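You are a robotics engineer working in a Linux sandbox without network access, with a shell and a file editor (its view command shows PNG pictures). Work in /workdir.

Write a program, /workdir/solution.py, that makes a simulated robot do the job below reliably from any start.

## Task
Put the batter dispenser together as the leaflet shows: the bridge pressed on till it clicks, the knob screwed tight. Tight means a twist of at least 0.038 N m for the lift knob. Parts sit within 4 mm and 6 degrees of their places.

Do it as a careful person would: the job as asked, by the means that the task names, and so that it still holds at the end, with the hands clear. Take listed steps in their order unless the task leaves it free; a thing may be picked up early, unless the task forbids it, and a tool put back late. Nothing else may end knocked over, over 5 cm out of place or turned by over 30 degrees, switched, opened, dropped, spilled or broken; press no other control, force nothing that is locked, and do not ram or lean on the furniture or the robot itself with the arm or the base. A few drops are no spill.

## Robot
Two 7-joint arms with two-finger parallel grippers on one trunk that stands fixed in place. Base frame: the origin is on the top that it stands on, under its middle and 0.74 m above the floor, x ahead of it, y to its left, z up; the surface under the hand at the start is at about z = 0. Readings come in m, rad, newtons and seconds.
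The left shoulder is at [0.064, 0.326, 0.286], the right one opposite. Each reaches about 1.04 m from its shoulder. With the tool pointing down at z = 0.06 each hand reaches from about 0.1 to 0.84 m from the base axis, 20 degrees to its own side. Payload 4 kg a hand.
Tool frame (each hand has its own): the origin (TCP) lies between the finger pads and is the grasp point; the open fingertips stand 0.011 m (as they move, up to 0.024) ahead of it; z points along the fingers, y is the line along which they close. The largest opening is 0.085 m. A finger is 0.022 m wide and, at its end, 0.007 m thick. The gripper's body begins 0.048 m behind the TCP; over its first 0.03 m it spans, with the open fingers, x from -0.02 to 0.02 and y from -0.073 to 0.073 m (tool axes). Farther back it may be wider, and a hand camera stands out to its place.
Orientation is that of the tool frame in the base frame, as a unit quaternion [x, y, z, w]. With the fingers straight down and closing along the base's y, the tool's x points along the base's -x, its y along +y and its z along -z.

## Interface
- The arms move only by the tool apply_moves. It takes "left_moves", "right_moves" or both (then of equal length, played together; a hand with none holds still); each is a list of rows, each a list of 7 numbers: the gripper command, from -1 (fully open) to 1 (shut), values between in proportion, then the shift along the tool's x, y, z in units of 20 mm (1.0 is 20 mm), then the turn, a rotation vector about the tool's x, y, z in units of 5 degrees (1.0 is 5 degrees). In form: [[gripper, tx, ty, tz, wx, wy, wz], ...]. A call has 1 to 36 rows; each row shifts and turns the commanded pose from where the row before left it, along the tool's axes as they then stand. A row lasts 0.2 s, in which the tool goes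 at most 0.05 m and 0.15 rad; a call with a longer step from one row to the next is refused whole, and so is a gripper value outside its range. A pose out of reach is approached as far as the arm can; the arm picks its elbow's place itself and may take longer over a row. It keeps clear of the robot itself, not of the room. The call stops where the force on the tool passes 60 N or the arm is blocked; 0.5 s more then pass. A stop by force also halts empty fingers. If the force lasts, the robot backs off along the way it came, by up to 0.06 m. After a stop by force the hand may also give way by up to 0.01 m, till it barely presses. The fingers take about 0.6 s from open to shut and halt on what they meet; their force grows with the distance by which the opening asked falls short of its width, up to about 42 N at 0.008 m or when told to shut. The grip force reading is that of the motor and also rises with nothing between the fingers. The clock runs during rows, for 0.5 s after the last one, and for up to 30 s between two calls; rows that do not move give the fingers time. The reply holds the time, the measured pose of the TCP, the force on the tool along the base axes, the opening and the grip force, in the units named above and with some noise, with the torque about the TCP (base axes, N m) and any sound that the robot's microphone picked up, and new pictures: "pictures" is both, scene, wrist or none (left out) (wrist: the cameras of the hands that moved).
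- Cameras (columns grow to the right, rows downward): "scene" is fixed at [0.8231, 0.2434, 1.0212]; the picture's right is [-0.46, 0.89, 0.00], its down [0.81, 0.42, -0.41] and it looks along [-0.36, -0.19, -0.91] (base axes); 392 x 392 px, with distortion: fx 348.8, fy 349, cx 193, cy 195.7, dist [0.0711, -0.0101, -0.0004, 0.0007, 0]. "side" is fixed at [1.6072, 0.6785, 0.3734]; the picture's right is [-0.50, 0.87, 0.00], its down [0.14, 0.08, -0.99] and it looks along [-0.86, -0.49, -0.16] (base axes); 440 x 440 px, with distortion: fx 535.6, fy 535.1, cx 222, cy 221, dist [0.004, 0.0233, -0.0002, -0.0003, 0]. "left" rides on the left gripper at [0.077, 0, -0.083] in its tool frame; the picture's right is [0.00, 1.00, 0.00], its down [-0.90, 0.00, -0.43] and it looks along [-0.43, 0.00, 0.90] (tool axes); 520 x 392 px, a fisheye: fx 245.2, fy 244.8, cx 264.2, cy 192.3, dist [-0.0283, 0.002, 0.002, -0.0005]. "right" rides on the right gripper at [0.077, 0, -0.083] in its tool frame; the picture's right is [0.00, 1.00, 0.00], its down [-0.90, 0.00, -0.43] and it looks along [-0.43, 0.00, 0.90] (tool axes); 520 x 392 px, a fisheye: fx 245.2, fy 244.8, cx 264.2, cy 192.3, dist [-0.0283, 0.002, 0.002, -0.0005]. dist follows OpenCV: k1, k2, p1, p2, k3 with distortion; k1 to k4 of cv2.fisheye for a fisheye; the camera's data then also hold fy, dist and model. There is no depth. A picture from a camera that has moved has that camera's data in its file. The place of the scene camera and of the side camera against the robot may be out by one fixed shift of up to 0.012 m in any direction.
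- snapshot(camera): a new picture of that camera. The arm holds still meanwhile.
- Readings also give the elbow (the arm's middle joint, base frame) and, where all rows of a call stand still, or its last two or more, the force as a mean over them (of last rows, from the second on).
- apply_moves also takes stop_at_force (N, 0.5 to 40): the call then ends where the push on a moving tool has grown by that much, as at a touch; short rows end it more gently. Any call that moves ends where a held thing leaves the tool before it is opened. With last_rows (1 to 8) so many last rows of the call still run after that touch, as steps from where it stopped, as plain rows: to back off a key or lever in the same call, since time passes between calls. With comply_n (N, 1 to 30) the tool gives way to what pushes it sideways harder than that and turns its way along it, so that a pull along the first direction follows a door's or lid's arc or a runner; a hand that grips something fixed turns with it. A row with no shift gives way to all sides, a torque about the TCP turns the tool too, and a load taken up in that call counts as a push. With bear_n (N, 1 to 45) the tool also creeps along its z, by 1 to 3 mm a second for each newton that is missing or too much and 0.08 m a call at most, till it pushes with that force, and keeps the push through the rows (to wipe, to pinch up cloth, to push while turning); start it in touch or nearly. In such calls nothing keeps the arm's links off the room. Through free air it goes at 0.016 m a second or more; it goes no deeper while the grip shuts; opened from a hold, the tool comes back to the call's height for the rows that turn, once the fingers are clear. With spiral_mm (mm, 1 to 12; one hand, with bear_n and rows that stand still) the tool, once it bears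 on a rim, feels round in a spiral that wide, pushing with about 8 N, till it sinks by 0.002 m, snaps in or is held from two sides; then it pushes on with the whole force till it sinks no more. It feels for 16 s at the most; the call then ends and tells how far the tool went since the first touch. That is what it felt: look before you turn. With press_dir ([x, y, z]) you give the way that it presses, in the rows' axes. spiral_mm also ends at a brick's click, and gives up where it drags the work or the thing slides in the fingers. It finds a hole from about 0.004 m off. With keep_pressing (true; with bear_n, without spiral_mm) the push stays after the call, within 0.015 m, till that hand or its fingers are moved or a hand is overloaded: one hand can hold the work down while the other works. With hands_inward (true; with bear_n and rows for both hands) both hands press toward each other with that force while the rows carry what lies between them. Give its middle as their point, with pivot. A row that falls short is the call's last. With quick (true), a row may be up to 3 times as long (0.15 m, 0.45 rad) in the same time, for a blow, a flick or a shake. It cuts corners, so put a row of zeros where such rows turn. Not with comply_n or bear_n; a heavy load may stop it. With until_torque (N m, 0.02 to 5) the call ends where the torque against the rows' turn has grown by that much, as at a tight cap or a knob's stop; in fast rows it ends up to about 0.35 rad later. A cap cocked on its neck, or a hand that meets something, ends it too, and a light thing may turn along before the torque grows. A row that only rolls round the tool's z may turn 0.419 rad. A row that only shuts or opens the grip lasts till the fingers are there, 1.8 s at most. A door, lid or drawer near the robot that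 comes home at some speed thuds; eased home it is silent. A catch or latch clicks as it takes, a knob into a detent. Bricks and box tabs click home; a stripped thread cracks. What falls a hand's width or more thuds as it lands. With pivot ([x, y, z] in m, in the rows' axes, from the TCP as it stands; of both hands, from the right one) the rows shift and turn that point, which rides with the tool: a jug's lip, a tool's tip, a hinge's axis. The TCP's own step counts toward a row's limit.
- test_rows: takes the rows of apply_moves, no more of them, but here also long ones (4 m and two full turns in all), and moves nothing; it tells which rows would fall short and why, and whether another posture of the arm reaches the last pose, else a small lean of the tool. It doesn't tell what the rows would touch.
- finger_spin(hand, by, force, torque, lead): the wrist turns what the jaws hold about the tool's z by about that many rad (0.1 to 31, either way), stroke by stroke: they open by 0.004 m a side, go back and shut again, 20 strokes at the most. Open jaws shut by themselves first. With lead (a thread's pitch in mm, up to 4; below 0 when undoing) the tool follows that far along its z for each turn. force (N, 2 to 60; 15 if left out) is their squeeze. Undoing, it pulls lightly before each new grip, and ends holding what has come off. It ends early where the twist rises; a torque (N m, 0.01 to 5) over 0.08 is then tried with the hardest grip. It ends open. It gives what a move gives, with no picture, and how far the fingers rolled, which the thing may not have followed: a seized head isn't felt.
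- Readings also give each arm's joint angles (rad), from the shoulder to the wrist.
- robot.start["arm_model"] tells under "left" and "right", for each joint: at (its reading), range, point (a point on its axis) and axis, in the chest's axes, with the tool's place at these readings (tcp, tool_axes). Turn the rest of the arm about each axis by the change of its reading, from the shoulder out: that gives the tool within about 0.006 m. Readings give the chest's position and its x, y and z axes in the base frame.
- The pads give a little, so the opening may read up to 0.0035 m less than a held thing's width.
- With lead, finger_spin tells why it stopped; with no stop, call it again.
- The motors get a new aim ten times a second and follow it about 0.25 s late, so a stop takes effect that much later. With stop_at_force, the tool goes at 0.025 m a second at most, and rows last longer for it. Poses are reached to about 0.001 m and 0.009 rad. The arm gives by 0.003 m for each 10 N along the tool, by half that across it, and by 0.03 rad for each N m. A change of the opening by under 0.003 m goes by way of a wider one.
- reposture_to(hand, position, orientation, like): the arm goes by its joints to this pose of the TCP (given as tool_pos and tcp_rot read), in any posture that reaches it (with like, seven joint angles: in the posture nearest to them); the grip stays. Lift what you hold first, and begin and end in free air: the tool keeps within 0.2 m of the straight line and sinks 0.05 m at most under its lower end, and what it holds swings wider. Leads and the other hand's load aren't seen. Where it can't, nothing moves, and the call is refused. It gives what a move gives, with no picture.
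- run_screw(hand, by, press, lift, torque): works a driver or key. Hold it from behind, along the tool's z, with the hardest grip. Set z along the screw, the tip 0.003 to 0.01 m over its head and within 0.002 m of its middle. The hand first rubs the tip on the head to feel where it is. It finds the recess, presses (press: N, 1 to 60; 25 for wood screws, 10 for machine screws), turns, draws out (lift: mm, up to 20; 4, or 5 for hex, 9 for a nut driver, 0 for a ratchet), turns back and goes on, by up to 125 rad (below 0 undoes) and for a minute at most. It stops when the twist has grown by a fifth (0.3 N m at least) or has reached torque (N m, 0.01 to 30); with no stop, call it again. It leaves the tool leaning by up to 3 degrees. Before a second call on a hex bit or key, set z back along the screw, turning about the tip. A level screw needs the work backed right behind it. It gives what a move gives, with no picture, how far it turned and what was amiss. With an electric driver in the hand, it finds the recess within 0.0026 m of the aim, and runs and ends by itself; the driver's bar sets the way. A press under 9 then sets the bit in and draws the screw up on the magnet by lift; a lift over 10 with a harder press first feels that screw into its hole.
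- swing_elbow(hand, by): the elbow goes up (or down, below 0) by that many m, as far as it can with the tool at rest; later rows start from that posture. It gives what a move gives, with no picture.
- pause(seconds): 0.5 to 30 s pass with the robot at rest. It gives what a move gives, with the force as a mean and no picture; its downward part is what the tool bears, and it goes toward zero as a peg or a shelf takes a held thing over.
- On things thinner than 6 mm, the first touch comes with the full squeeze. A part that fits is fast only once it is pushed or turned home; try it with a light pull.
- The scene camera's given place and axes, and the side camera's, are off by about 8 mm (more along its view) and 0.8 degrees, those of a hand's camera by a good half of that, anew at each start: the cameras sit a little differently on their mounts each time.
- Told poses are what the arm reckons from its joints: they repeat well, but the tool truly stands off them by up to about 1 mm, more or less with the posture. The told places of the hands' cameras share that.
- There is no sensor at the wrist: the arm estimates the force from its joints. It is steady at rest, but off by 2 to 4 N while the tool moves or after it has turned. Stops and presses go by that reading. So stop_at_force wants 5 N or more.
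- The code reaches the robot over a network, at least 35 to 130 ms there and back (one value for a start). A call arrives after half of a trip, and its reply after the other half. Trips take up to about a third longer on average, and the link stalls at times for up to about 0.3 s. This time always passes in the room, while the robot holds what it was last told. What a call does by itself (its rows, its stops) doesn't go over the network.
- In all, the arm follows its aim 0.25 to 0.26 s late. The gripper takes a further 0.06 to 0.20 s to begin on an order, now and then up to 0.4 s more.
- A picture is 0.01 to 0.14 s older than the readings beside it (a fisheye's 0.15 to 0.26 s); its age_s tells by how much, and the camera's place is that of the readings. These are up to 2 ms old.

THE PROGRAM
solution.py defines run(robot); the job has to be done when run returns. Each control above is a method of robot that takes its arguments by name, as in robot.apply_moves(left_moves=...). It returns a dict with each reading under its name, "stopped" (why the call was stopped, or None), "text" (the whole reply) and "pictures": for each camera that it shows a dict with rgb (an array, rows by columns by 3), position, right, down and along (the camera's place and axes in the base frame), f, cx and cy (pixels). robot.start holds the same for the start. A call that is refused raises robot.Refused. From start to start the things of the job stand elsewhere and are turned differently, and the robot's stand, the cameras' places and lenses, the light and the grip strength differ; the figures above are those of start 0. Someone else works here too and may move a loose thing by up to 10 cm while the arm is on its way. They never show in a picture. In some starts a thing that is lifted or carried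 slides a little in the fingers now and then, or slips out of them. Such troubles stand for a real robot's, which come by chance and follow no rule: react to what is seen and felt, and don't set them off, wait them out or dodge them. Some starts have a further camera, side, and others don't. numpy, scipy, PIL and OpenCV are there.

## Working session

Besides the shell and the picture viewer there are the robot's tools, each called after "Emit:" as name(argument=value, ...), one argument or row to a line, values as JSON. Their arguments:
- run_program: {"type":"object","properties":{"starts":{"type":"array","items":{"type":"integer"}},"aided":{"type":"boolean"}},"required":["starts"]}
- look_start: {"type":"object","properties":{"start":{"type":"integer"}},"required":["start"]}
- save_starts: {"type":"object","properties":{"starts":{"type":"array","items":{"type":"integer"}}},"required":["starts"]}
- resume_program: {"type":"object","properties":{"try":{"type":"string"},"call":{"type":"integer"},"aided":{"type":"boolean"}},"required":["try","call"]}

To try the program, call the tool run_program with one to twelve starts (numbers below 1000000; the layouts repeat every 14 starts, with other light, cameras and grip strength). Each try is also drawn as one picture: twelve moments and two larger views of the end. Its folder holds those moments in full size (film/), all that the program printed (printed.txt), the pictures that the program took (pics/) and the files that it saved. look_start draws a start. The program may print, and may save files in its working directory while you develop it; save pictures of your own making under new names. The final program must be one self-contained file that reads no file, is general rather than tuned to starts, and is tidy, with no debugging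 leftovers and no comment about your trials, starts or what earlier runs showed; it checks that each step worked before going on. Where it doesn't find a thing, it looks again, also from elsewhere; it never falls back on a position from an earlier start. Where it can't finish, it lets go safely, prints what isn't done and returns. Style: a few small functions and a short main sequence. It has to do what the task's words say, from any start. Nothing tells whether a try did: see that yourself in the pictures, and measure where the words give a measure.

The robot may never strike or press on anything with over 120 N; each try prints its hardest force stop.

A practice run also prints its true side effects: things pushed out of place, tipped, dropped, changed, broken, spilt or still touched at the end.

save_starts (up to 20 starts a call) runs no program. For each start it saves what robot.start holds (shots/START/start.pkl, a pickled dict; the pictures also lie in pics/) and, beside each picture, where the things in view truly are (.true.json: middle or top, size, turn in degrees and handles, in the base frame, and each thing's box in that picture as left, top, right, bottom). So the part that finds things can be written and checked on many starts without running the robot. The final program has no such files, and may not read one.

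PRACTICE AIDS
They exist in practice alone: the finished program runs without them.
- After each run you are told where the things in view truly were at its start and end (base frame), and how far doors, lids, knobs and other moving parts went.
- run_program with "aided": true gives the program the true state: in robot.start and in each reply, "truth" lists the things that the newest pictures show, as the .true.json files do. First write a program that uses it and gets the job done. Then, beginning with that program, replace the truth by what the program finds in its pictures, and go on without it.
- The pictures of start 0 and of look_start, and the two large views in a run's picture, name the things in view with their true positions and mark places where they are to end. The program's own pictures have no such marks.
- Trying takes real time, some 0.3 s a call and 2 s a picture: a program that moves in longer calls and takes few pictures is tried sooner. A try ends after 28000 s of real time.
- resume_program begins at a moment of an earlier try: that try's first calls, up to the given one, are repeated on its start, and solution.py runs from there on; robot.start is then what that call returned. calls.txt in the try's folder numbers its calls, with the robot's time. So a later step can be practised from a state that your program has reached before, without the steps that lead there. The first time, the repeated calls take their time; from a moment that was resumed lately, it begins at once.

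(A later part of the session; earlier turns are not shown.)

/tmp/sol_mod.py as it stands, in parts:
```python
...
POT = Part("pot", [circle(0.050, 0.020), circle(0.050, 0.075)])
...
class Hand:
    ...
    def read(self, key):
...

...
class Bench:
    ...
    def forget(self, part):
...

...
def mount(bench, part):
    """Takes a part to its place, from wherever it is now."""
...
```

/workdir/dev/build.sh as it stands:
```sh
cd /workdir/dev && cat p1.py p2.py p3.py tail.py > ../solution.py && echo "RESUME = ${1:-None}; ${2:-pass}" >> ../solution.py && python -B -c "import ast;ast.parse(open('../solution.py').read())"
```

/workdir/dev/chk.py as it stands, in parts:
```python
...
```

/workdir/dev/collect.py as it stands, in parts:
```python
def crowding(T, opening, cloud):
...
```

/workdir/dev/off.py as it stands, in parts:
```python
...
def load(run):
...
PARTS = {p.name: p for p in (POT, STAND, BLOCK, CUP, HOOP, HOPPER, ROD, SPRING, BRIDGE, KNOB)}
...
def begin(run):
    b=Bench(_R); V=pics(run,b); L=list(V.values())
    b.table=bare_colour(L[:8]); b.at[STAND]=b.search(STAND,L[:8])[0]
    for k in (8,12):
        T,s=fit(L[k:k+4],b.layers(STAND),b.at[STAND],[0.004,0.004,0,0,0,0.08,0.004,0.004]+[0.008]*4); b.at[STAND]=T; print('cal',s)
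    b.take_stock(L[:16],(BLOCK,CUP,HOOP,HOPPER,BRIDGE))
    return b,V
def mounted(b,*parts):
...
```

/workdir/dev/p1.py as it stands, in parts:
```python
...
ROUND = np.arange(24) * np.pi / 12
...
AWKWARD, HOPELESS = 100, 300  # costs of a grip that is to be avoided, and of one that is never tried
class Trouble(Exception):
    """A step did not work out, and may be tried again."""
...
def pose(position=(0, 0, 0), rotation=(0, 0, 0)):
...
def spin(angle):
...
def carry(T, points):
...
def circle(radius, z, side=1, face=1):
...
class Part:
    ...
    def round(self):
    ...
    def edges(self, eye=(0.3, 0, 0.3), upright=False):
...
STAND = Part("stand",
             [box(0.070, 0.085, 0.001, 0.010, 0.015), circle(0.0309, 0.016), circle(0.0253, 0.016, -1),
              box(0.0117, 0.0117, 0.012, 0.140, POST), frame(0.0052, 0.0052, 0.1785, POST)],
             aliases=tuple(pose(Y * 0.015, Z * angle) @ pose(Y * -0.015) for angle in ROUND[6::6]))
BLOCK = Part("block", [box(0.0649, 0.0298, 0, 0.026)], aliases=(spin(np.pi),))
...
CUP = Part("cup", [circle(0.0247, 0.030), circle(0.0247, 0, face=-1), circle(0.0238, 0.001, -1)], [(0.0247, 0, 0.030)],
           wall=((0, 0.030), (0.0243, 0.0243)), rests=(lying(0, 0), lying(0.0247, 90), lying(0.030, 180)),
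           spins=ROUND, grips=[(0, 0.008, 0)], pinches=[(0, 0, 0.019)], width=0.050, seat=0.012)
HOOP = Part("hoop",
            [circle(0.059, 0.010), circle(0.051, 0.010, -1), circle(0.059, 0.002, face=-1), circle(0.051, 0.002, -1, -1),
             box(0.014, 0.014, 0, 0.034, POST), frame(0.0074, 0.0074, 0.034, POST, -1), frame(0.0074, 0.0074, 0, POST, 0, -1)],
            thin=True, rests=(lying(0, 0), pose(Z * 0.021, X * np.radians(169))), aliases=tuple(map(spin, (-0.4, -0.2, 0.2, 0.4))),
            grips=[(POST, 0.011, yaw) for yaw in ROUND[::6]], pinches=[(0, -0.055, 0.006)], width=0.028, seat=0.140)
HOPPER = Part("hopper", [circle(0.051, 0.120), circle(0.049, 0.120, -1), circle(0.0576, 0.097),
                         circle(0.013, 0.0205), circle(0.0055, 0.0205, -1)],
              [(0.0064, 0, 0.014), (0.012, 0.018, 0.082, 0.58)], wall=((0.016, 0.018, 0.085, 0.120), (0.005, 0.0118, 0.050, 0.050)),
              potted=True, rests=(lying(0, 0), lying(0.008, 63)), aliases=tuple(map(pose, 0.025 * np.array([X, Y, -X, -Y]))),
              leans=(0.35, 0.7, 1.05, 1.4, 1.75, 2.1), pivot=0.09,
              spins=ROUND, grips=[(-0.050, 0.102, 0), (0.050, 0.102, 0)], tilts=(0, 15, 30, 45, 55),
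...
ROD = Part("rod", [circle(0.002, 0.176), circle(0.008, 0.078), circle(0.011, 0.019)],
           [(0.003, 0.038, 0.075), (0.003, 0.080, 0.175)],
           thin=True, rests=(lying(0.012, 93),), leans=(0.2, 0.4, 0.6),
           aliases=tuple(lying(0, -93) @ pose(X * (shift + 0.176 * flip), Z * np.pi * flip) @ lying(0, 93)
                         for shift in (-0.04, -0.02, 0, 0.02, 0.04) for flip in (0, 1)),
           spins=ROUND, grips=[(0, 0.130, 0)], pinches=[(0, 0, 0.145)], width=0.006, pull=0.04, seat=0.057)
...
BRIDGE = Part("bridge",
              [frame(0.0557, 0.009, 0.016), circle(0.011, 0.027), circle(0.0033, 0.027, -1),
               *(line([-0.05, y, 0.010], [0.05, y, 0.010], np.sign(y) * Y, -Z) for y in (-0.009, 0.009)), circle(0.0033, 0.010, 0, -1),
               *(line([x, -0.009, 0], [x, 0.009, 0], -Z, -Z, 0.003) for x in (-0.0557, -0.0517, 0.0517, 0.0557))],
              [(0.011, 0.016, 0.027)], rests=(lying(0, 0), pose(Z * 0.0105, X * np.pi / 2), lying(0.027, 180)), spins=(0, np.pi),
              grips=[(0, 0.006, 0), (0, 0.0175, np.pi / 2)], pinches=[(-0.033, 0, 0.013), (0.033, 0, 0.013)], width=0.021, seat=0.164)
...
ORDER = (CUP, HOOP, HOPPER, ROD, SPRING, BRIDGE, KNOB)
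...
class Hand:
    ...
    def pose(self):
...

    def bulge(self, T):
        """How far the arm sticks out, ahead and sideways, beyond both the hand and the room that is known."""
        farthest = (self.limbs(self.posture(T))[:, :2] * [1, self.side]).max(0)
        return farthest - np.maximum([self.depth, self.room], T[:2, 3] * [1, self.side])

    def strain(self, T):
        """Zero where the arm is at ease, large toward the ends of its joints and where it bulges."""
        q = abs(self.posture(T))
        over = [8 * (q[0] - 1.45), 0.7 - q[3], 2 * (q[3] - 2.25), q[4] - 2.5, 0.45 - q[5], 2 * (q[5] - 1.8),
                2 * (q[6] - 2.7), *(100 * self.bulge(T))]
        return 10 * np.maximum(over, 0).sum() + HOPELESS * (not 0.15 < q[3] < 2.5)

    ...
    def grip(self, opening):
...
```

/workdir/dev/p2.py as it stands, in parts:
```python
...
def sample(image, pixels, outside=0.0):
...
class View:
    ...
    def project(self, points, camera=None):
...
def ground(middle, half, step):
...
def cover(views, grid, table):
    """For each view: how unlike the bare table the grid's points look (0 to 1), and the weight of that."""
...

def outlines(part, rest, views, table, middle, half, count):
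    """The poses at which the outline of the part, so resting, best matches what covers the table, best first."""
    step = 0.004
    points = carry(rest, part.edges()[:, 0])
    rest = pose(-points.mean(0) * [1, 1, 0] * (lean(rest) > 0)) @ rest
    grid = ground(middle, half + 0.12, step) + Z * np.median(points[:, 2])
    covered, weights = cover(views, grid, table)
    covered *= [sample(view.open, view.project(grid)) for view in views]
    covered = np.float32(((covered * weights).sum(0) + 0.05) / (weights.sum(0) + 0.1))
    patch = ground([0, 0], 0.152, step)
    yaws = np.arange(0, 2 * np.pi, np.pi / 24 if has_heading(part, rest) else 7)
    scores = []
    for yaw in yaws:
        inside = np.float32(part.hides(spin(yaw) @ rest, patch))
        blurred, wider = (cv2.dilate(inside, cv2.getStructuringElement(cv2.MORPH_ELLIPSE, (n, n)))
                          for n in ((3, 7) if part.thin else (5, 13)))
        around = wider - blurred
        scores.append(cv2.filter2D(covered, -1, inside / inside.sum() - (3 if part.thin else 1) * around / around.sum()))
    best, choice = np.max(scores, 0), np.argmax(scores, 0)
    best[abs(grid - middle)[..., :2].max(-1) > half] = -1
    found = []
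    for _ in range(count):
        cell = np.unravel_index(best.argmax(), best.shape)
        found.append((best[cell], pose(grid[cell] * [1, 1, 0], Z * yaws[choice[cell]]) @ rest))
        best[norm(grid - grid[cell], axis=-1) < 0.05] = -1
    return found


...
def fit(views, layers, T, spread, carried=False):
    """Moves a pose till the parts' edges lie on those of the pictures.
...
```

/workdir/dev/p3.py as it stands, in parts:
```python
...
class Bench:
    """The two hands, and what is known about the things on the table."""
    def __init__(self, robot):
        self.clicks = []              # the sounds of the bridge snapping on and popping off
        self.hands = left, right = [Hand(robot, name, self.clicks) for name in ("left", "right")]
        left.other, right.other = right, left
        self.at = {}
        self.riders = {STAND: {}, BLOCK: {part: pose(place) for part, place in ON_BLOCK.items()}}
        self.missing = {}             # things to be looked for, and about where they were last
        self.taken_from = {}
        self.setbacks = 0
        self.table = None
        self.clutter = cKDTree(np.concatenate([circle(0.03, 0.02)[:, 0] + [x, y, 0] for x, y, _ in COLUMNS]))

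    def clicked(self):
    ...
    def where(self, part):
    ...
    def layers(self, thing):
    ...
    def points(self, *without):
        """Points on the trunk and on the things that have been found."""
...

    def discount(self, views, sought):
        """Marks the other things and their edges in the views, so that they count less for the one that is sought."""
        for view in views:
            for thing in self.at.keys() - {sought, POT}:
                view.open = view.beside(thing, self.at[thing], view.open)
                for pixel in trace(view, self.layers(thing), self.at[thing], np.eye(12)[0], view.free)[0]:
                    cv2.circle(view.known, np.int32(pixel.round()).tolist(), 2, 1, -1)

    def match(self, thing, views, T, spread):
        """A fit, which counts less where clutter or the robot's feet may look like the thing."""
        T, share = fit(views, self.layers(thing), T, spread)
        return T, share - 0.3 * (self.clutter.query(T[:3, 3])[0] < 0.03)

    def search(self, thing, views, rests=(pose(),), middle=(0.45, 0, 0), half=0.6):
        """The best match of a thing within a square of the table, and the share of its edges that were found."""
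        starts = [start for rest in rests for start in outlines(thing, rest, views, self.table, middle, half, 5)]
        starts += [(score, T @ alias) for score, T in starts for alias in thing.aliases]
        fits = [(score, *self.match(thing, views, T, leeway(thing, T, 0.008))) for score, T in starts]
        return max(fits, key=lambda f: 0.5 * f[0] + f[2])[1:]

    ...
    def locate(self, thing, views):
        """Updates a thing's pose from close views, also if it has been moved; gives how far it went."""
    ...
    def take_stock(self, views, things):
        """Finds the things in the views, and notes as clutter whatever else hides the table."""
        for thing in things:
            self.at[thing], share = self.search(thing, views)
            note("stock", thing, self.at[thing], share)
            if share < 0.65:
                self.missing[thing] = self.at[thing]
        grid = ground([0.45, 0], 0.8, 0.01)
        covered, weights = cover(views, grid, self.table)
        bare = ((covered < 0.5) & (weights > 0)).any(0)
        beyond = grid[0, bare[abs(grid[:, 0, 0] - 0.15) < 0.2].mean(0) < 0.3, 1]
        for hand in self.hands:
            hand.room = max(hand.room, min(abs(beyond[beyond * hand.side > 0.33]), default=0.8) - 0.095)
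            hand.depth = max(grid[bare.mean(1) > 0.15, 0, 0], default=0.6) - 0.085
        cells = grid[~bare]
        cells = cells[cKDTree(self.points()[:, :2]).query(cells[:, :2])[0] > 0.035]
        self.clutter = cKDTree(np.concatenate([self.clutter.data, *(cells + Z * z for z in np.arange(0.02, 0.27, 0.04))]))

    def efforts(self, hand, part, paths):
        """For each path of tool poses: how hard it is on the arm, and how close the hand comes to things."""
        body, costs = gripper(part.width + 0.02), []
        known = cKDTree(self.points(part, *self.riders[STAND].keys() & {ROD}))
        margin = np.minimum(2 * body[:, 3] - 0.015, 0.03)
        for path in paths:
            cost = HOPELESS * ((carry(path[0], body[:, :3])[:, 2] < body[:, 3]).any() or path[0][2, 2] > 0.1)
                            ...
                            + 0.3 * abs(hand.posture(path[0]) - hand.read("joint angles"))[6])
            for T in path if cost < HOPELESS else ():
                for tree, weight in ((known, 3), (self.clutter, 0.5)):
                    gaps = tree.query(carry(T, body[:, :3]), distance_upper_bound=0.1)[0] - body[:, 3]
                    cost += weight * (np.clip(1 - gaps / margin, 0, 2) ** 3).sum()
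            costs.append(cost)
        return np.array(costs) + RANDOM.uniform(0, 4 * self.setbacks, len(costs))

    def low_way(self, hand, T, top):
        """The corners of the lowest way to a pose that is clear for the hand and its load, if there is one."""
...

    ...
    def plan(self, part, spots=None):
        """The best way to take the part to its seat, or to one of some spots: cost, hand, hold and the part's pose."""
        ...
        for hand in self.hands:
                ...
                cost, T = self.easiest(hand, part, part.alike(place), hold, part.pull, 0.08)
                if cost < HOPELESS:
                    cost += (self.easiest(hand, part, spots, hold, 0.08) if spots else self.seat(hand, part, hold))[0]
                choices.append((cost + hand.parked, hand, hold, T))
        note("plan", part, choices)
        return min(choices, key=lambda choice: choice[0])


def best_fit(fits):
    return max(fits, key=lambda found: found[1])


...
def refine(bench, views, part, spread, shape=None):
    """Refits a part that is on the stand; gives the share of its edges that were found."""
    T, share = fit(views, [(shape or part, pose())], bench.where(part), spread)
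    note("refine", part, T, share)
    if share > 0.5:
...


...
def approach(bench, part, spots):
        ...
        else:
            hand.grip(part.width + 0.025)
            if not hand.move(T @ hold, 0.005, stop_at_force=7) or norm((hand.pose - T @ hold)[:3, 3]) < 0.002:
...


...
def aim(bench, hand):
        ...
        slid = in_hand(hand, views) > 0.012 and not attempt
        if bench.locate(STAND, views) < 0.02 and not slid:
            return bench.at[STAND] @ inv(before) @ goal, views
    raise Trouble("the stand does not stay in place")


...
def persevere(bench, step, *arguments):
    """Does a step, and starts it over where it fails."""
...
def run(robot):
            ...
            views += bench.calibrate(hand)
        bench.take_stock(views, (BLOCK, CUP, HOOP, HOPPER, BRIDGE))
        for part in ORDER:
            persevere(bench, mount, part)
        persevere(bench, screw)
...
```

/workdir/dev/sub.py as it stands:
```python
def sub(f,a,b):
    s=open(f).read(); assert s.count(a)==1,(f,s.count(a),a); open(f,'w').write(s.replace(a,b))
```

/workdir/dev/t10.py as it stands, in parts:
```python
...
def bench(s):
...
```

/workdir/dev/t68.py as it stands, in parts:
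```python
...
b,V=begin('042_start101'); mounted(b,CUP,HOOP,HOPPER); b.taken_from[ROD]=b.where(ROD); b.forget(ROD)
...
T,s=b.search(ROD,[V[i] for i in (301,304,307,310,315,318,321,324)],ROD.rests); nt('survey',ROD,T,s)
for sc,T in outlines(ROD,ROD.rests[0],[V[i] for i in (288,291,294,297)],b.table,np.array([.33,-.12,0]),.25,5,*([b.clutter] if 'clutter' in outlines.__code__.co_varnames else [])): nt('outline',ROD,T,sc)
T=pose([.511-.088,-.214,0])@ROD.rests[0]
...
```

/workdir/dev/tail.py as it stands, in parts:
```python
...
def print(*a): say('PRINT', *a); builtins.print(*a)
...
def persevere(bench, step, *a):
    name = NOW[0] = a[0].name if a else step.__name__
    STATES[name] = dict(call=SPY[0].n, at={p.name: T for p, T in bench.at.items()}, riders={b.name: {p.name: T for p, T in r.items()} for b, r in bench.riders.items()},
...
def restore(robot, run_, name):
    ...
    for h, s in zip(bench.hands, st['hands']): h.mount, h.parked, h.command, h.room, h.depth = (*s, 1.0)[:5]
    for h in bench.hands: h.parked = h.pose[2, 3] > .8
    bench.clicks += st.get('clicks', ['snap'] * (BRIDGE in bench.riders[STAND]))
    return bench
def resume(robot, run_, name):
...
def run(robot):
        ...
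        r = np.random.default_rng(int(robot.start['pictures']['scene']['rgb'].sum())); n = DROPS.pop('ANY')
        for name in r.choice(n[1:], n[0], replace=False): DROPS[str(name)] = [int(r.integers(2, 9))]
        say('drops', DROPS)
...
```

View /tmp/m1.png

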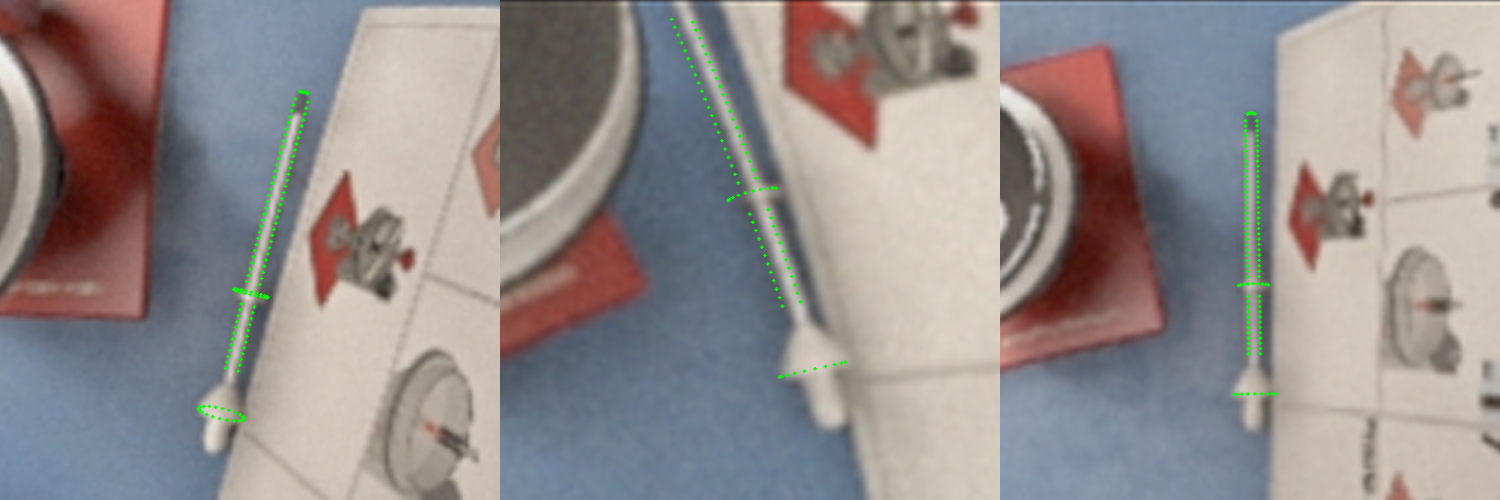

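```bash
cd /workdir/dev; python - <<'EOF'
from sub import sub
sub('p2.py','def outlines(part, rest, views, table, middle, half, count):','def outlines(bench, part, rest, views, middle, half):')
sub('p2.py','''    covered, weights = cover(views, grid, table)
    covered *= [sample(view.open, view.project(grid)) for view in views]
    covered = np.float32(((covered * weights).sum(0) + 0.05) / (weights.sum(0) + 0.1))
''','''    covered, weights = cover(views, grid, bench.table)
    covered *= [sample(view.open, view.project(grid)) for view in views]
    covered = np.float32(((covered * weights).sum(0) + 0.05) / (weights.sum(0) + 0.1) * ~bench.cluttered(grid))
''')
sub('p2.py','    for _ in range(count):\n','    for _ in range(5):\n')
sub('p3.py','''        self.clutter = cKDTree(np.concatenate([circle(0.03, 0.02)[:, 0] + [x, y, 0] for x, y, _ in COLUMNS]))
''','''        self.clutter = cKDTree(np.concatenate([circle(radius, 0.02)[:, 0] + [x, y, 0]
                                               for x, y, _ in COLUMNS for radius in np.arange(0.005, 0.05, 0.01)]))
''')
sub('p3.py','''    def discount(self, views, sought):''','''    def cluttered(self, points):
        """Which of the points lie over the robot's feet or over things that are not part of the job."""
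        return self.clutter.query(points * [1, 1, 0] + 0.02 * Z, distance_upper_bound=0.01)[0] < 0.0075

    def discount(self, views, sought):''')
sub('p3.py','''        """A fit, which counts less where clutter or the robot's feet may look like the thing."""
        T, share = fit(views, self.layers(thing), T, spread)
        return T, share - 0.3 * (self.clutter.query(T[:3, 3])[0] < 0.03)
''','''        """A fit, which counts less where clutter may look like the thing."""
        T, share = fit(views, self.layers(thing), T, spread)
        return T, share - min(0.3, 0.6 * self.cluttered(carry(T, thing.edges()[:, 0])).mean())
''')
sub('p3.py','outlines(thing, rest, views, self.table, middle, half, 5)','outlines(self, thing, rest, views, middle, half)')
sub('p3.py','''        """Finds the things in the views, and notes as clutter whatever else hides the table."""
''','''        """Finds the things in the views, and how much room the arms have."""
''')
sub('p3.py','''        grid = ground([0.45, 0], 0.8, 0.01)
        covered, weights = cover(views, grid, self.table)
        bare = ((covered < 0.5) & (weights > 0)).any(0)
        beyond''','''        grid, bare = bare_table(views, self.table)
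        beyond''')
sub('p3.py','''default=0.6) - 0.085
        cells = grid[~bare]
''','''default=0.6) - 0.085

    def note_clutter(self, views):
        """Notes whatever else hides the table in the views."""
        grid, bare = bare_table(views, self.table)
        cells = grid[~bare]
''')
sub('p2.py','''def outlines(''','''def bare_table(views, table):
    """A grid over the table, and which of its points one of the views shows to be bare."""
    grid = ground([0.45, 0], 0.8, 0.01)
    covered, weights = cover(views, grid, table)
    return grid, ((covered < 0.5) & (weights > 0)).any(0)


def outlines(''')
sub('p3.py','''HOPPER, BRIDGE))
        for part in ORDER:''','''HOPPER, BRIDGE))
        persevere(bench, Bench.note_clutter, views)
        for part in ORDER:''')
# efforts
sub('p3.py','''        margin = np.minimum(2 * body[:, 3] - 0.015, 0.03)
        for path in paths:''','''        for path in paths:''')
sub('p3.py','''            for T in path if cost < HOPELESS else ():
                for tree, weight in ((known, 3), (self.clutter, 0.5)):
                    gaps = tree.query(carry(T, body[:, :3]), distance_upper_bound=0.1)[0] - body[:, 3]
                    cost += weight * (np.clip(1 - gaps / margin, 0, 2) ** 3).sum()
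            costs.append(cost)
''','''            if cost < HOPELESS:
                doubt = 0.5 * crowding(self.clutter, body, path)
                cost += 3 * crowding(known, body, path) + (min(doubt, AWKWARD + 0.1 * doubt) if hand.has_room(path[0]) else doubt)
            costs.append(cost)
''')
sub('p3.py','''def best_fit(fits):''','''def crowding(things, body, path):
    """Zero where the spheres of a body keep clear of things along a path, and growing as they come close."""
    gaps = things.query([carry(T, body[:, :3]) for T in path], distance_upper_bound=0.1)[0] - body[:, 3]
    return (np.clip(1 - gaps / np.minimum(2 * body[:, 3] - 0.015, 0.03), 0, 2) ** 3).sum()


def best_fit(fits):''')
sub('p1.py','''    def bulge(self, T):''','''    def has_room(self, T):
        return T[0, 3] < self.depth and -self.other.room < self.side * T[1, 3] < self.room

    def bulge(self, T):''')
sub('p3.py','''    def low_way(self, hand, T, top):''','''    def opening(self, part, T):
        """The widest opening round the part at which the fingers, at this pose, are clear of other things."""
        things = cKDTree(np.r_[self.points(part), self.clutter.data])
        for width in part.width + np.array([0.025, 0.016, 0.007]):
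            fingers = np.array([[0, side * (width + 0.007) / 2, z] for side in (-1, 1) for z in (0, 0.018)])
            if things.query(carry(T, fingers))[0].min() > 0.01:
                break
        return width

    def low_way(self, hand, T, top):''')
sub('p3.py','hand.grip(part.width + 0.025)','hand.grip(bench.opening(part, T @ hold))')
# bridge
sub('p3.py','''    T, share = fit(views, [(shape or part, pose())], bench.where(part), spread)
''','''    turns = ROUND[:12] if part is BRIDGE else ROUND[:1]
    T, share = best_fit(fit(views, [(shape or part, pose())], bench.where(part) @ spin(angle), spread) for angle in turns)
''')
sub('p3.py','''        bench.locate(STAND, views)
        refine(bench, views, BRIDGE, [0.001, 0.001, 0.0005, 0, 0, 0.05])
''','''        bench.locate(STAND, views)
        if refine(bench, views, BRIDGE, [0.001, 0.001, 0.0005, 0, 0, 0.05]) < 0.58:
            raise Trouble("the bridge was not seen well enough")
''')
sub('tail.py',"a[0].name if a else step.__name__","a[0].name if a and step is mount else step.__name__")
sub('off.py',"b.take_stock(L[:16],(BLOCK,CUP,HOOP,HOPPER,BRIDGE))","b.take_stock(L[:16],(BLOCK,CUP,HOOP,HOPPER,BRIDGE)); b.note_clutter(L[:16])")
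sub('t68.py',"outlines(ROD,ROD.rests[0],[V[i] for i in (288,291,294,297)],b.table,np.array([.33,-.12,0]),.25,5,*([b.clutter] if 'clutter' in outlines.__code__.co_varnames else []))","outlines(b,ROD,ROD.rests[0],[V[i] for i in (288,291,294,297)],np.array([.33,-.12,0]),.25)")
EOF
cat >> t68.py <<'EOF'
b.at[ROD]=U
for h in b.hands: h.reply={h.name+'_joint angles':np.zeros(7)}; h.parked=True
sol_mod.note=lambda *a:None
for spots in (None,b.spots(ROD,ROD.rests[0])):
    c,h,hold,T=b.plan(ROD,spots); print(c,h.name,(T@hold)[:3].round(3),b.opening(ROD,T@hold))
EOF
python t68.py | tail -n +4; python t67.py; grep -h "^refine bridge" ../runs/03[0-8]*/dev.txt -H | awk '$5<0.7'; grep -h "^stock" ../runs/03[0-8]*/dev.txt | awk '{print $5,$2}' | sort -n | head -8
```

```text
   last 0.00 [ 0.33  -0.12   0.238] lean 0 [0. 0. 1.]
   far 0.72 [ 0.5088 -0.2131  0.0074] lean 93 [ 0.9985  0.0149 -0.0523]
   near 0.73 [ 0.5079 -0.2131  0.0079] lean 91 [ 0.9995  0.0187 -0.026 ]
0.7233296058149288 9.597726106643677
   survey 0.61 [-0.1163  0.1907  0.0074] lean 93 [-0.0238  0.9983 -0.0523]
   outline 0.36 [ 0.4512 -0.214   0.0074] lean 93 [ 0.9986  0.     -0.0523]
   outline 0.26 [ 0.3952 -0.218   0.0074] lean 93 [ 0.9986  0.     -0.0523]
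   outline 0.25 [ 0.3032 -0.218   0.0074] lean 93 [ 0.9986  0.     -0.0523]
   outline 0.23 [ 0.5032 -0.214   0.0074] lean 93 [ 0.9986  0.     -0.0523]
   outline 0.18 [ 0.2512 -0.218   0.0074] lean 93 [ 0.9986  0.     -0.0523]
   true 0.75 [ 0.5087 -0.2131  0.0074] lean 93 [ 0.9985  0.0156 -0.0523]
   true 0.43 [ 0.5062 -0.2269  0.0074] lean 93 [ 0.9985 -0.0154 -0.0523]
   true 0.93 [ 0.5093 -0.213   0.0074] lean 93 [ 0.9986  0.0119 -0.0523]
58.21988747246749 right [[ 0.822  0.025 -0.569  0.573]
 [-0.127 -0.966 -0.226 -0.206]
 [-0.556  0.258 -0.79   0.026]] 0.013000000000000001
59.84305291386672 right [[ 0.822  0.025 -0.569  0.573]
 [-0.127 -0.966 -0.226 -0.206]
 [-0.556  0.258 -0.79   0.026]] 0.013000000000000001
cal 0.8521545319465081
cal 0.9530148786217698
[0.2751 0.0141 0.    ] -66.23597519075503
(424, 427) 0.7044334975369458 -17.33918805416239 0.7038834951456311 -17.36098302943019 -66.2971198998077 [-0.0004  0.0011  0.1646]
    ['-17.3 0.71', '-17.1 0.69', '-16.9 0.68', '3.6 0.43', '10.0 0.47', '14.2 0.48', '30.2 0.48']
(433,) 0.7692307692307693 -16.36088461494957 0.7596153846153846 -16.78475954743981 -66.2971198998077 [-0.0003  0.0009  0.1652]
    ['-16.8 0.77', '-16.6 0.78', '-16.5 0.76', '0.4 0.60', '14.7 0.56', '15.4 0.58', '28.5 0.57']
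(498, 502) 0.7804878048780488 -17.069089063066475 0.7951219512195122 -17.27303433710374 -66.57830756844224 [-0.0005 -0.0006  0.1645]
    ['-17.2 0.79', '-17.1 0.79', '-16.9 0.79', '6.4 0.53', '9.7 0.49', '18.9 0.49', '25.2 0.46']
(516, 519) 0.8398058252427184 0.39391519734605 0.8446601941747572 0.38473259449412667 -66.73028235640399 [-0.0002 -0.001   0.1648]
    ['-27.9 0.47', '-21.3 0.48', '0.2 0.82', '0.3 0.81', '0.5 0.82', '23.4 0.50', '30.3 0.51']
(533, 537) 0.8349514563106796 6.664171964292588 0.8203883495145631 6.737678888814471 -66.709186598708 [ 0.0001 -0.0015  0.1646]
    ['-29.4 0.49', '-20.0 0.44', '-13.8 0.44', '6.6 0.82', '6.7 0.82', '6.9 0.81', '32.4 0.44']
(551, 554) 0.8058252427184466 8.934016737313495 0.8203883495145631 8.586692802362968 -66.32255666230728 [ 0.0003 -0.0014  0.1647]
    ['-25.9 0.53', '-19.3 0.54', '-15.5 0.52', '8.1 0.79', '8.3 0.81', '8.5 0.80', '34.4 0.51']
../runs/030_start40/dev.txt:refine bridge #362 v0 0.52 err(-4.1 0.1 1.0 5.4d) tilt 0.4/1
../runs/038_start86/dev.txt:refine bridge #449 v70 0.55 err(-1.1 2.1 0.8 0.8d) tilt 0.3/1
../runs/038_start92/dev.txt:refine bridge #559 v79 0.68 err(0.7 -0.0 0.9 0.6d) tilt 0.3/1
0.70 block
0.71 cup
0.72 cup
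0.72 hopper
0.74 hopper
0.75 bridge
0.75 cup
0.75 hopper
```

```bash
cd /workdir/dev; python - <<'EOF'
from sub import sub
sub('p3.py','distance_upper_bound=0.01)[0] < 0.0075','distance_upper_bound=0.02)[0] < 0.0115')
EOF
python t68.py | tail -n +4 | head -12; time timeout 560 python t63.py '0[34]*' 2>&1 | tail -70
```

```text
   last 0.00 [ 0.33  -0.12   0.238] lean 0 [0. 0. 1.]
   far 0.69 [ 0.5088 -0.2131  0.0074] lean 93 [ 0.9985  0.0149 -0.0523]
   near 0.70 [ 0.5079 -0.2131  0.0079] lean 91 [ 0.9995  0.0187 -0.026 ]
0.6945624825272575 9.994140625
   survey 0.56 [-0.1157  0.2     0.0074] lean 93 [-0.0176 -0.9985 -0.0523]
   outline 0.41 [ 0.4512 -0.214   0.0074] lean 93 [ 0.9986  0.     -0.0523]
   outline 0.27 [ 0.5032 -0.214   0.0074] lean 93 [ 0.9986  0.     -0.0523]
   outline 0.22 [ 0.3992 -0.214   0.0074] lean 93 [ 0.9986  0.     -0.0523]
   outline 0.11 [ 0.5888 -0.214   0.0074] lean 93 [-0.9986  0.     -0.0523]
   outline 0.04 [ 0.2249 -0.2058  0.0074] lean 93 [-0.3822  0.9226 -0.0523]
   true 0.75 [ 0.5087 -0.2131  0.0074] lean 93 [ 0.9985  0.0156 -0.0523]
   true 0.43 [ 0.5062 -0.2269  0.0074] lean 93 [ 0.9985 -0.0154 -0.0523]
Still running in the background as job /tmp/bash_jobs.1000/d84f85dd1f1f (pid 12594).
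```

```bash
cat /tmp/bash_jobs.1000/d84f85dd1f1f/stdout | tail -n +13; cat /tmp/bash_jobs.1000/d84f85dd1f1f/stderr
```

```text
033_start44 hoop v27 0.86 (old 0.87) [-1.  1.  0.] lean 0/0 z 0.017 39s 
033_start44 hoop v33 0.96 (old 0.96) [-1.  1. -0.] lean 0/0 z 0.017 37s 
033_start44 rod v57 0.81 (old 0.84) [-1.  4. -1.] lean 93/93 z 0.008 32s 
033_start44 rod v63 0.96 (old 0.96) [0. 2. 2.] lean 93/93 z 0.008 23s 
033_start44 rod v69 0.83 (old 0.86) [-1.  2.  0.] lean 93/93 z 0.007 22s 
033_start44 knob v96 0.65 (old 0.60) [1. 1. 1.] lean 1/1 z 0.245 32s 
033_start54 knob v61 0.79 (old 0.81) [-0. -0.  2.] lean 3/1 z 0.245 13s 
033_start55 cup v21 0.85 (old 0.83) [-1.  1. -1.] lean 3/0 z 0.015 20s 
034_start56 cup v21 0.78 (old 0.79) [ 1. -0. -2.] lean 1/0 z 0.033 22s 
034_start56 hopper v45 0.83 (old 0.99) [-0.  2. -6.] lean 5/0 z 0.069 16s 
034_start67 bridge v57 0.93 (old 0.94) [-1.  1. -1.] lean 0/0 z 0.014 22s 
034_start69 hoop v27 0.96 (old 0.97) [-1.  1. -0.] lean 0/0 z 0.017 34s 
034_start69 hopper v45 0.73 (old 0.46) [-1.  0. -1.] lean 93/93 z 0.174 47s 
034_start69 hopper v80 0.76 (old 0.51) [-2. -0. -1.] lean 83/82 z 0.173 43s 
038_start86 spring v45 0.70 (old 0.70) [1. 2. 2.] lean 1/0 z 0.031 13s 
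038_start86 knob v63 0.88 (old 0.89) [ 1. -1.  4.] lean 8/0 z 0.014 17s 
038_start87 hoop v27 0.88 (old 0.90) [-1. -2. -0.] lean 0/0 z 0.017 37s 
038_start87 spring v51 0.87 (old 0.86) [ 1. -1. -2.] lean 1/0 z 0.045 11s 
038_start88 cup v21 0.92 (old 0.91) [-0. -0.  0.] lean 0/0 z 0.015 20s 
038_start88 cup v27 0.84 (old 0.84) [-1. -0. -2.] lean 1/0 z 0.033 18s 
038_start88 hopper v45 0.78 (old 0.94) [ 0. -1.  0.] lean 0/0 z 0.069 30s 
038_start88 bridge v69 0.88 (old 0.78) [-0. -0. -0.] lean 171/180 z 0.014 22s 
038_start88 bridge v90 0.86 (old 0.76) [ 0. -0. -0.] lean 180/180 z 0.014 22s 
038_start88 bridge v101 0.88 (old 0.77) [-1. -0. -0.] lean 178/180 z 0.014 15s 
038_start89 hoop v27 0.87 (old 0.25) [-1. -1. -1.] lean 174/174 z 0.012 39s 
038_start89 hoop v122 0.64 (old 0.63) [-0. -1. 23.] lean 1/179 z 0.156 35s <<<<
038_start90 cup v23 0.56 (old 0.55) [-1.  4. -1.] lean 8/8 z 0.030 15s 
038_start90 hoop v51 0.89 (old 0.89) [ 0.  3. -1.] lean 10/9 z 0.026 41s 
038_start90 knob v87 0.39 (old 0.46) [-316.   -9. -115.] lean 86/134 z 0.117 13s <<<<
038_start91 hoop v27 0.92 (old 0.92) [ 0.  1. -2.] lean 11/11 z 0.026 36s 
038_start91 rod v45 0.89 (old 0.41) [1. 2. 0.] lean 0/0 z 0.096 23s 
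038_start92 cup v24 0.82 (old 0.83) [-0. -1.  0.] lean 0/0 z 0.015 17s 
038_start92 rod v48 0.94 (old 0.78) [-1.  3. -1.] lean 93/93 z 0.008 31s 
038_start93 hopper v33 0.89 (old 0.89) [ 1.  1. -1.] lean 63/63 z 0.035 46s 
038_start93 rod v48 0.93 (old 0.91) [0. 3. 2.] lean 83/83 z 0.019 30s 
038_start93 bridge v65 0.77 (old 0.60) [-1.  1.  1.] lean 90/90 z 0.010 37s 
039_start93 bridge v4 0.83 (old 0.85) [0. 1. 2.] lean 83/90 z 0.010 18s 
039_start93 bridge v11 0.93 (old 0.94) [ 0.  2. -1.] lean 0/0 z 0.014 20s 
039_start93 bridge v17 0.95 (old 0.96) [ 0.  2. -1.] lean 0/0 z 0.014 34s 

real	9m20.037s
user	0m0.590s
sys	0m0.062s
```

```bash
cd /workdir/dev; python - <<'EOF'
from sub import sub
sub('tail.py',"    for h in bench.hands: h.parked = h.pose[2, 3] > .8\n","    for h in bench.hands: h.parked = h.pose[2, 3] > .8\n    bench.missing = {PARTS[n]: T for n, T in st.get('missing', {}).items()}\n")
EOF
cat >> off.py <<'EOF'
def save_state(b,run,name,call):
    f='/workdir/runs/%s/states.pkl'%run; S=pickle.load(open(f,'rb')) if os.path.exists(f) else {}
    S[name]=dict(call=call,at={p.name:T for p,T in b.at.items()},riders={k.name:{p.name:T for p,T in r.items()} for k,r in b.riders.items()},table=b.table,clutter=np.array(b.clutter.data),
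        hands=[(h.mount.copy(),h.parked,h.command,h.room,h.depth) for h in b.hands],missing={p.name:T for p,T in b.missing.items()})
    pickle.dump(S,open(f,'wb'))
EOF
grep snapshot ../runs/042_start101/calls.txt | awk '{print NR,$1,$2}' | sed -n 40,48p; ls ../runs/042_start101/pics/*.png | tail -n +5 | awk '{print NR,$1}' | sed -n 40,48p
python - <<'EOF'
from off import *
b,V=begin('042_start101'); mounted(b,CUP,HOOP,HOPPER); b.forget(ROD); b.at[POT]=pose([.836,.065,0]); b.missing[ROD]=pose([.33,-.12,.15])
save_state(b,'042_start101','rod',0); print([(h.room,h.depth) for h in b.hands])
EOF
sh build.sh "('042_start101','rod')" "STOP='spring'"; python chk.py
```

```text
40 224 520.4
41 231 534.2
42 234 538.0
43 250 566.6
44 253 569.9
45 256 572.9
46 259 576.5
47 262 597.9
48 265 605.9
40 ../runs/042_start101/pics/260_left.png
41 ../runs/042_start101/pics/268_right.png
42 ../runs/042_start101/pics/271_right.png
43 ../runs/042_start101/pics/288_right.png
44 ../runs/042_start101/pics/291_right.png
45 ../runs/042_start101/pics/294_right.png
46 ../runs/042_start101/pics/297_right.png
47 ../runs/042_start101/pics/301_left.png
48 ../runs/042_start101/pics/304_left.png
cal 0.9153439153439153
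cal 0.9212481426448736
[(0.345, np.float64(1.1250000000000013)), (np.float64(0.35499999999999976), np.float64(1.1250000000000013))]
undefined set() unused {'__init__', '__getattr__', '_'}
attrs? set()
```

Emit:
resume_program(
  try="042_start101",
  call=250,
  aided=true,
)

```text
start 101: the program ran to its end; ended at 779 s after 115 calls; force stops 0; side effects: none; picture: runs/043_start101/film.png
truly, at the start (base frame, m): dispenser stand middle [0.548, -0.087, 0.089], turned -80.0 degrees; drip cup middle [0.1, 0.101, 0.015], turned -130.0 degrees; hoop bracket middle [0.498, 0.202, 0.017], turned -161.0 degrees; batter hopper middle [0.836, 0.065, 0.069], turned -163.0 degrees; valve rod middle [0.324, -0.095, 0.096], turned -166.0 degrees; valve spring middle [0.283, -0.105, 0.045], turned -166.0 degrees; guide bridge middle [0.375, 0.014, 0.014], turned -114.0 degrees; lift knob middle [0.242, -0.115, 0.04], turned -166.0 degrees; leaflet middle [0.433, -0.321, 0.133], turned 179.0 degrees; parts block middle [0.283, -0.105, 0.023], turned -166.0 degrees
truly, at the end (base frame, m): dispenser stand middle [0.548, -0.087, 0.089], turned -80.0 degrees; drip cup middle [0.532, -0.09, 0.027], turned 105.0 degrees; hoop bracket middle [0.55, -0.087, 0.156], turned -80.0 degrees; batter hopper middle [0.534, -0.089, 0.113], turned 179.0 degrees; valve rod middle [0.534, -0.089, 0.145], turned 130.0 degrees; valve spring middle [0.283, -0.105, 0.045], turned -166.0 degrees; guide bridge middle [0.375, 0.014, 0.014], turned -114.0 degrees; lift knob middle [0.242, -0.115, 0.04], turned -166.0 degrees; leaflet middle [0.434, -0.322, 0.133], turned 179.0 degrees; parts block middle [0.283, -0.104, 0.023], turned -166.0 degrees
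Trying again: the rod slipped out.
```

```bash
cd /workdir/dev; cat ../runs/043_start101/dev.txt | cut -c1-240 | grep -v "^$" | head -50
```

```text
== rod from call 0
last rod #14 v3 0.00 ERR[-181.   94.  231.] lean 0/93
far rod #14 v3 0.87 ERR[-3.  1.  0.] lean 93/93
near rod #14 v3 0.88 ERR[-3.  1.  1.] lean 93/93
last rod #28 v7 0.00 ERR[-3.  1.  0.] lean 93/93
far rod #28 v7 0.91 ERR[-2.  1.  0.] lean 93/93
near rod #28 v7 0.92 ERR[-3.  1.  1.] lean 91/93
plan rod right cost 56.4 tilt 58
plan rod right cost 56.4 tilt 58
   #31 624s apply_moves plan rod right hand out of reach, approached as far as the arm can: row 5 (row 5: joint 6 at its end (1 is at the shoulder); short by 0.009 m and 0.017 rad)
   #32 625s apply_moves plan rod right hand out of reach, approached as far as the arm can: row 1 (row 1: joint 6 at its end (1 is at the shoulder); short by 0.023 m and 0.035 rad)
locate rod #34 v8 0.73 ERR[-2.  0.  0.] lean 93/93
   #35 630s apply_moves locate rod right hand out of reach, approached as far as the arm can: row 3 (row 3: joint 6 at its end (1 is at the shoulder); short by 0.03 m and 0.052 rad)
locate rod #37 v9 0.68 ERR[-1.  0.  0.] lean 93/93
gripped rod #42 643s r [ 0.574  -0.2056  0.0271] F [-0.6  3.1  7. ] M -0.110 w 0.0061 30.6 true [0.51, -0.214, 0.007] [-0.012, 0.027] 90.0 93
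low way rod #44 645s r [ 0.5669 -0.2067  0.0932] F [-0.4 -0.1 -1.9] M -0.160 w 0.0036 2.1 true [0.527, -0.215, 0.008] [-0.011, 0.028] 88.0 93 off [  89.3  -19.2 -307.5]
   #45 646s apply_moves low way rod stopped in row 1 (right hand): the held thing left the tool; the commanded pose is now the measured one
PRINT Trying again: the rod slipped out.
   truth {'name': 'valve rod', 'centre': [0.527, -0.215, 0.008], 'size': [0.022, 0.022, 0.176], 'yaw': 88.0, 'tilt': 93, 'foot_top_z': [-0.012, 0.027]}
   #47 649s apply_moves low way rod right hand out of reach, approached as far as the arm can: row 6 (row 6: joint 6 at its end (1 is at the shoulder); short by 0.008 m and 0.0 rad)
   truth {'name': 'valve rod', 'centre': [0.527, -0.215, 0.008], 'size': [0.022, 0.022, 0.176], 'yaw': 88.0, 'tilt': 93, 'foot_top_z': [-0.012, 0.027]}
last rod #62 v13 0.00 ERR[-23.   2.  66.] lean 92/93
far rod #62 v13 0.92 ERR[-2.  2. -1.] lean 93/93
near rod #62 v13 0.92 ERR[-2.  2.  0.] lean 93/93
plan rod right cost 69.4 tilt 58
plan rod right cost 70.2 tilt 58
   #65 685s apply_moves plan rod right hand out of reach, approached as far as the arm can: row 5 (row 5: joint 6 at its end (1 is at the shoulder); short by 0.025 m and 0.035 rad)
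   #66 686s apply_moves plan rod right hand out of reach, approached as far as the arm can: row 1 (row 1: joint 6 at its end (1 is at the shoulder); short by 0.022 m and 0.035 rad)
locate rod #68 v14 0.65 ERR[-1.  1. -1.] lean 93/93
   #69 690s apply_moves locate rod right hand out of reach, approached as far as the arm can: row 2 (row 2: joint 6 at its end (1 is at the shoulder); short by 0.026 m and 0.035 rad)
locate rod #71 v15 0.66 ERR[-0.  1. -1.] lean 93/93
   #74 702s apply_moves locate rod right hand out of reach, approached as far as the arm can: row 1 (row 1: joint 6 at its end (1 is at the shoulder); short by 0.005 m and 0.017 rad)
   #76 703s apply_moves locate rod the right upper arm leant on something, up to 4 N
gripped rod #76 703s r [ 0.5894 -0.2076  0.0274] F [-1.3  0.4  6. ] M -0.190 w 0.0061 30.3 true [0.527, -0.214, 0.007] [-0.013, 0.027] 88.0 93
   #77 704s apply_moves gripped rod right hand out of reach, approached as far as the arm can: row 2 (row 2: joint 6 at its end (1 is at the shoulder); short by 0.011 m and 0.0 rad)
low way rod #78 705s r [ 0.5721 -0.2116  0.0655] F [ 1.4 -0.4 -2.8] M 0.070 w 0.0061 30.5 true [0.511, -0.218, 0.044] [0.026, 0.061] 89.0 91 off [  92.   -22.3 -335.2]
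in hand rod #92 v17 0.77 err(-5.2 1.0 -0.5) tilt 0.4/4 d [ 1.1 -0.5  0. ] [-0.1 -0.4 -0.1]
locate stand #92 v17 0.88 err(-0.4 1.2 0.0 -0.2d) tilt 0.0/0
refine hopper #92 v17 0.94 err(-0.9 0.7 1.0) tilt 0.0/1
   #95 748s apply_moves refine hopper stopped in row 25 (right hand): the force on the tool changed by as much as was asked; the commanded pose now lies on the row's line, as far along as the tool got
stuck rod #95 748s r [ 0.5094 -0.086   0.2234] F [ 0.1  0.2 -0.2] M -0.060 w 0.0058 30.3 true [0.537, -0.089, 0.163] [0.074, 0.252] 131.0 4 off [-0.2  0.6 16.7]
   #98 752s apply_moves stuck rod stopped in row 8 (right hand): the force on the tool changed by as much as was asked; the commanded pose now lies on the row's line, as far along as the tool got
stuck rod #98 752s r [ 0.5101 -0.0869  0.2237] F [ 0.3 -0.6  0.4] M 0.040 w 0.0061 29.9 true [0.537, -0.09, 0.163] [0.074, 0.252] 132.0 3 off [ 0.5 -0.3 17. ]
   #101 755s apply_moves stuck rod stopped in row 6 (right hand): the force on the tool changed by as much as was asked; the commanded pose now lies on the row's line, as far along as the tool got
stuck rod #101 755s r [ 0.513  -0.0861  0.226 ] F [ 0.3 -0.9  2.7] M 0.140 w 0.0058 30.0 true [0.54, -0.089, 0.163] [0.074, 0.252] 130.0 3 off [-0.1  0.8 19.3]
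down rod #104 761s r [ 0.5068 -0.0862  0.2077] F [ 0.8 -0.4  5.6] M -0.070 w 0.0058 29.5 true [0.533, -0.089, 0.145] [0.056, 0.233] 130.0 2 off [0.7 0.2 1. ]
seat rod #115 v19 0.83 err(-0.7 0.8 0.7) tilt 0.5/1
== spring from call 115
Traceback (most recent call last):
  File "solution.py", line 1603, in run
```

```bash
cd /workdir/dev; python - <<'EOF'
import glob,pickle,re,numpy as np
for f in sorted(glob.glob('/workdir/runs/0[2-4]*/dev.txt')):
    L=open(f).read().split('\n')
    for i,l in enumerate(L):
        if 'slipped out' in l and not any('INJECTED' in k for k in L[i-3:i+1]):
            g=[k for k in L[:i] if k.startswith('gripped')]
            if not g: continue
            g=g[-1].split(); t=[k for k in L[i-3:i] if 'left the tool' in k]
            try:
                tr=pickle.load(open(f[:-7]+'trace.pkl','rb')); n=int(t[-1].split()[0][1:]); r=[x for x in tr if x[0]==n][0][3]; h='left' if g[4]=='l' else 'right'
                g0=[x for x in tr if x[0]==int(g[2][1:])][0][3]
                print(f.split('/')[-2],g[1],'calls',n-int(g[2][1:]),'dt %.0f'%(r['t']-g0['t']),'moved',(np.array(r[h+'_tool_pos'])-g0[h+'_tool_pos']).round(2),'grip',g0[h+'_grasp_force'])
            except Exception as e: print(f.split('/')[-2],g[1],g[2],t[-1][:60] if t else None)
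EOF
grep -h "leant\|hardest" ../runs/0[34]*/dev.txt | cut -c1-170 | head -20
```

```text
021_start27 cup calls 2 dt 3 moved [-0.   -0.    0.08] grip 20.8
021_start27 cup #69 None
021_start27 cup #69 None
025_start23 hopper calls 4 dt 8 moved [-0.08 -0.04  0.33] grip 27.0
027_start33 cup calls 5 dt 11 moved [0.04 0.1  0.23] grip 22.5
027_start33 cup calls 12 dt 21 moved [-0.01  0.07  0.1 ] grip 22.5
027_start33 hopper #212 None
027_start34 cup calls 4 dt 8 moved [-0.22  0.32  0.31] grip 38.7
027_start40 cup calls 3 dt 5 moved [-0.    0.    0.31] grip 27.8
027_start40 cup calls 12 dt 30 moved [-0.3   0.36  0.08] grip 27.5
027_start40 hopper #244 None
027_start40 knob calls 5 dt 10 moved [-0.    0.    0.21] grip 28.1
028_start40 cup calls 8 dt 16 moved [-0.12  0.05  0.2 ] grip 27.6
029_start34 bridge calls 3 dt 9 moved [ 0.   -0.    0.21] grip 38.1
033_start44 hoop calls 3 dt 7 moved [0.   0.   0.15] grip 33.9
033_start44 hoop calls 3 dt 3 moved [0.   0.   0.06] grip 33.6
033_start44 rod calls 74 dt 112 moved [-0.02  0.23  0.24] grip 32.5
034_start56 cup calls 5 dt 15 moved [0.04 0.15 0.07] grip 35.6
034_start56 cup calls 2 dt 2 moved [0.   0.   0.06] grip 35.9
034_start56 hopper calls 1 dt 2 moved [0.   0.   0.06] grip 34.2
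034_start67 bridge calls 3 dt 9 moved [-0.    0.    0.21] grip 35.1
034_start69 hopper #241 None
034_start69 hopper calls 5 dt 17 moved [ 0.17 -0.09  0.21] grip 23.2
038_start88 cup calls 6 dt 11 moved [0.09 0.12 0.07] grip 31.8
038_start88 cup calls 7 dt 10 moved [0.06 0.08 0.07] grip 31.5
038_start88 hopper #249 None
038_start90 cup calls 6 dt 30 moved [-0.19  0.29  0.19] grip 44.2
038_start92 cup calls 2 dt 2 moved [-0.    0.01  0.05] grip 39.9
039_start93 bridge calls 4 dt 14 moved [-0.03  0.05  0.27] grip 40.4
043_start101 rod calls 3 dt 4 moved [-0.01 -0.    0.07] grip 30.6
   #152 389s apply_moves low way hopper the right upper arm leant on something, up to 67 N | stopped in row 3 (right hand): the arm was blocked (upper arm on something ou
   #153 390s apply_moves low way hopper the right upper arm leant on something, up to 61 N
   #154 395s apply_moves low way hopper the right upper arm leant on something, up to 33 N
   #76 703s apply_moves locate rod the right upper arm leant on something, up to 4 N
```

```bash
cd /workdir/dev; python - <<'EOF'
from sub import sub
sub('p1.py','''0.45 - q[5], 2 * (q[5] - 1.8),
                2 * (q[6] - 2.7), *(100 * self.bulge(T))]''','''0.45 - q[5], 2 * (q[5] - 1.8),
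                30 * (q[5] - 1.98), 2 * (q[6] - 2.7), *(100 * self.bulge(T))]''')
sub('tail.py','r.integers(2, 9)','r.integers(2, 7)')
EOF
sh build.sh None "DROPS={'ANY':[2,'cup','hoop','hopper','rod','spring','bridge','knob']}"; python chk.py; cat dq
```

```text
undefined set() unused {'__getattr__', '_', '__init__'}
attrs? set()
#!/bin/sh
/workdir/dev/dv $1 ${2:-175} | grep -v -e '^stock' -e '^calib' -e TOUCH -e '^refine' -e '   truth' -e '^locate .* 0\.[789]' -e 'out of reach, appr' -e '^low way' -e '^last' -e 'finger_spin'
```

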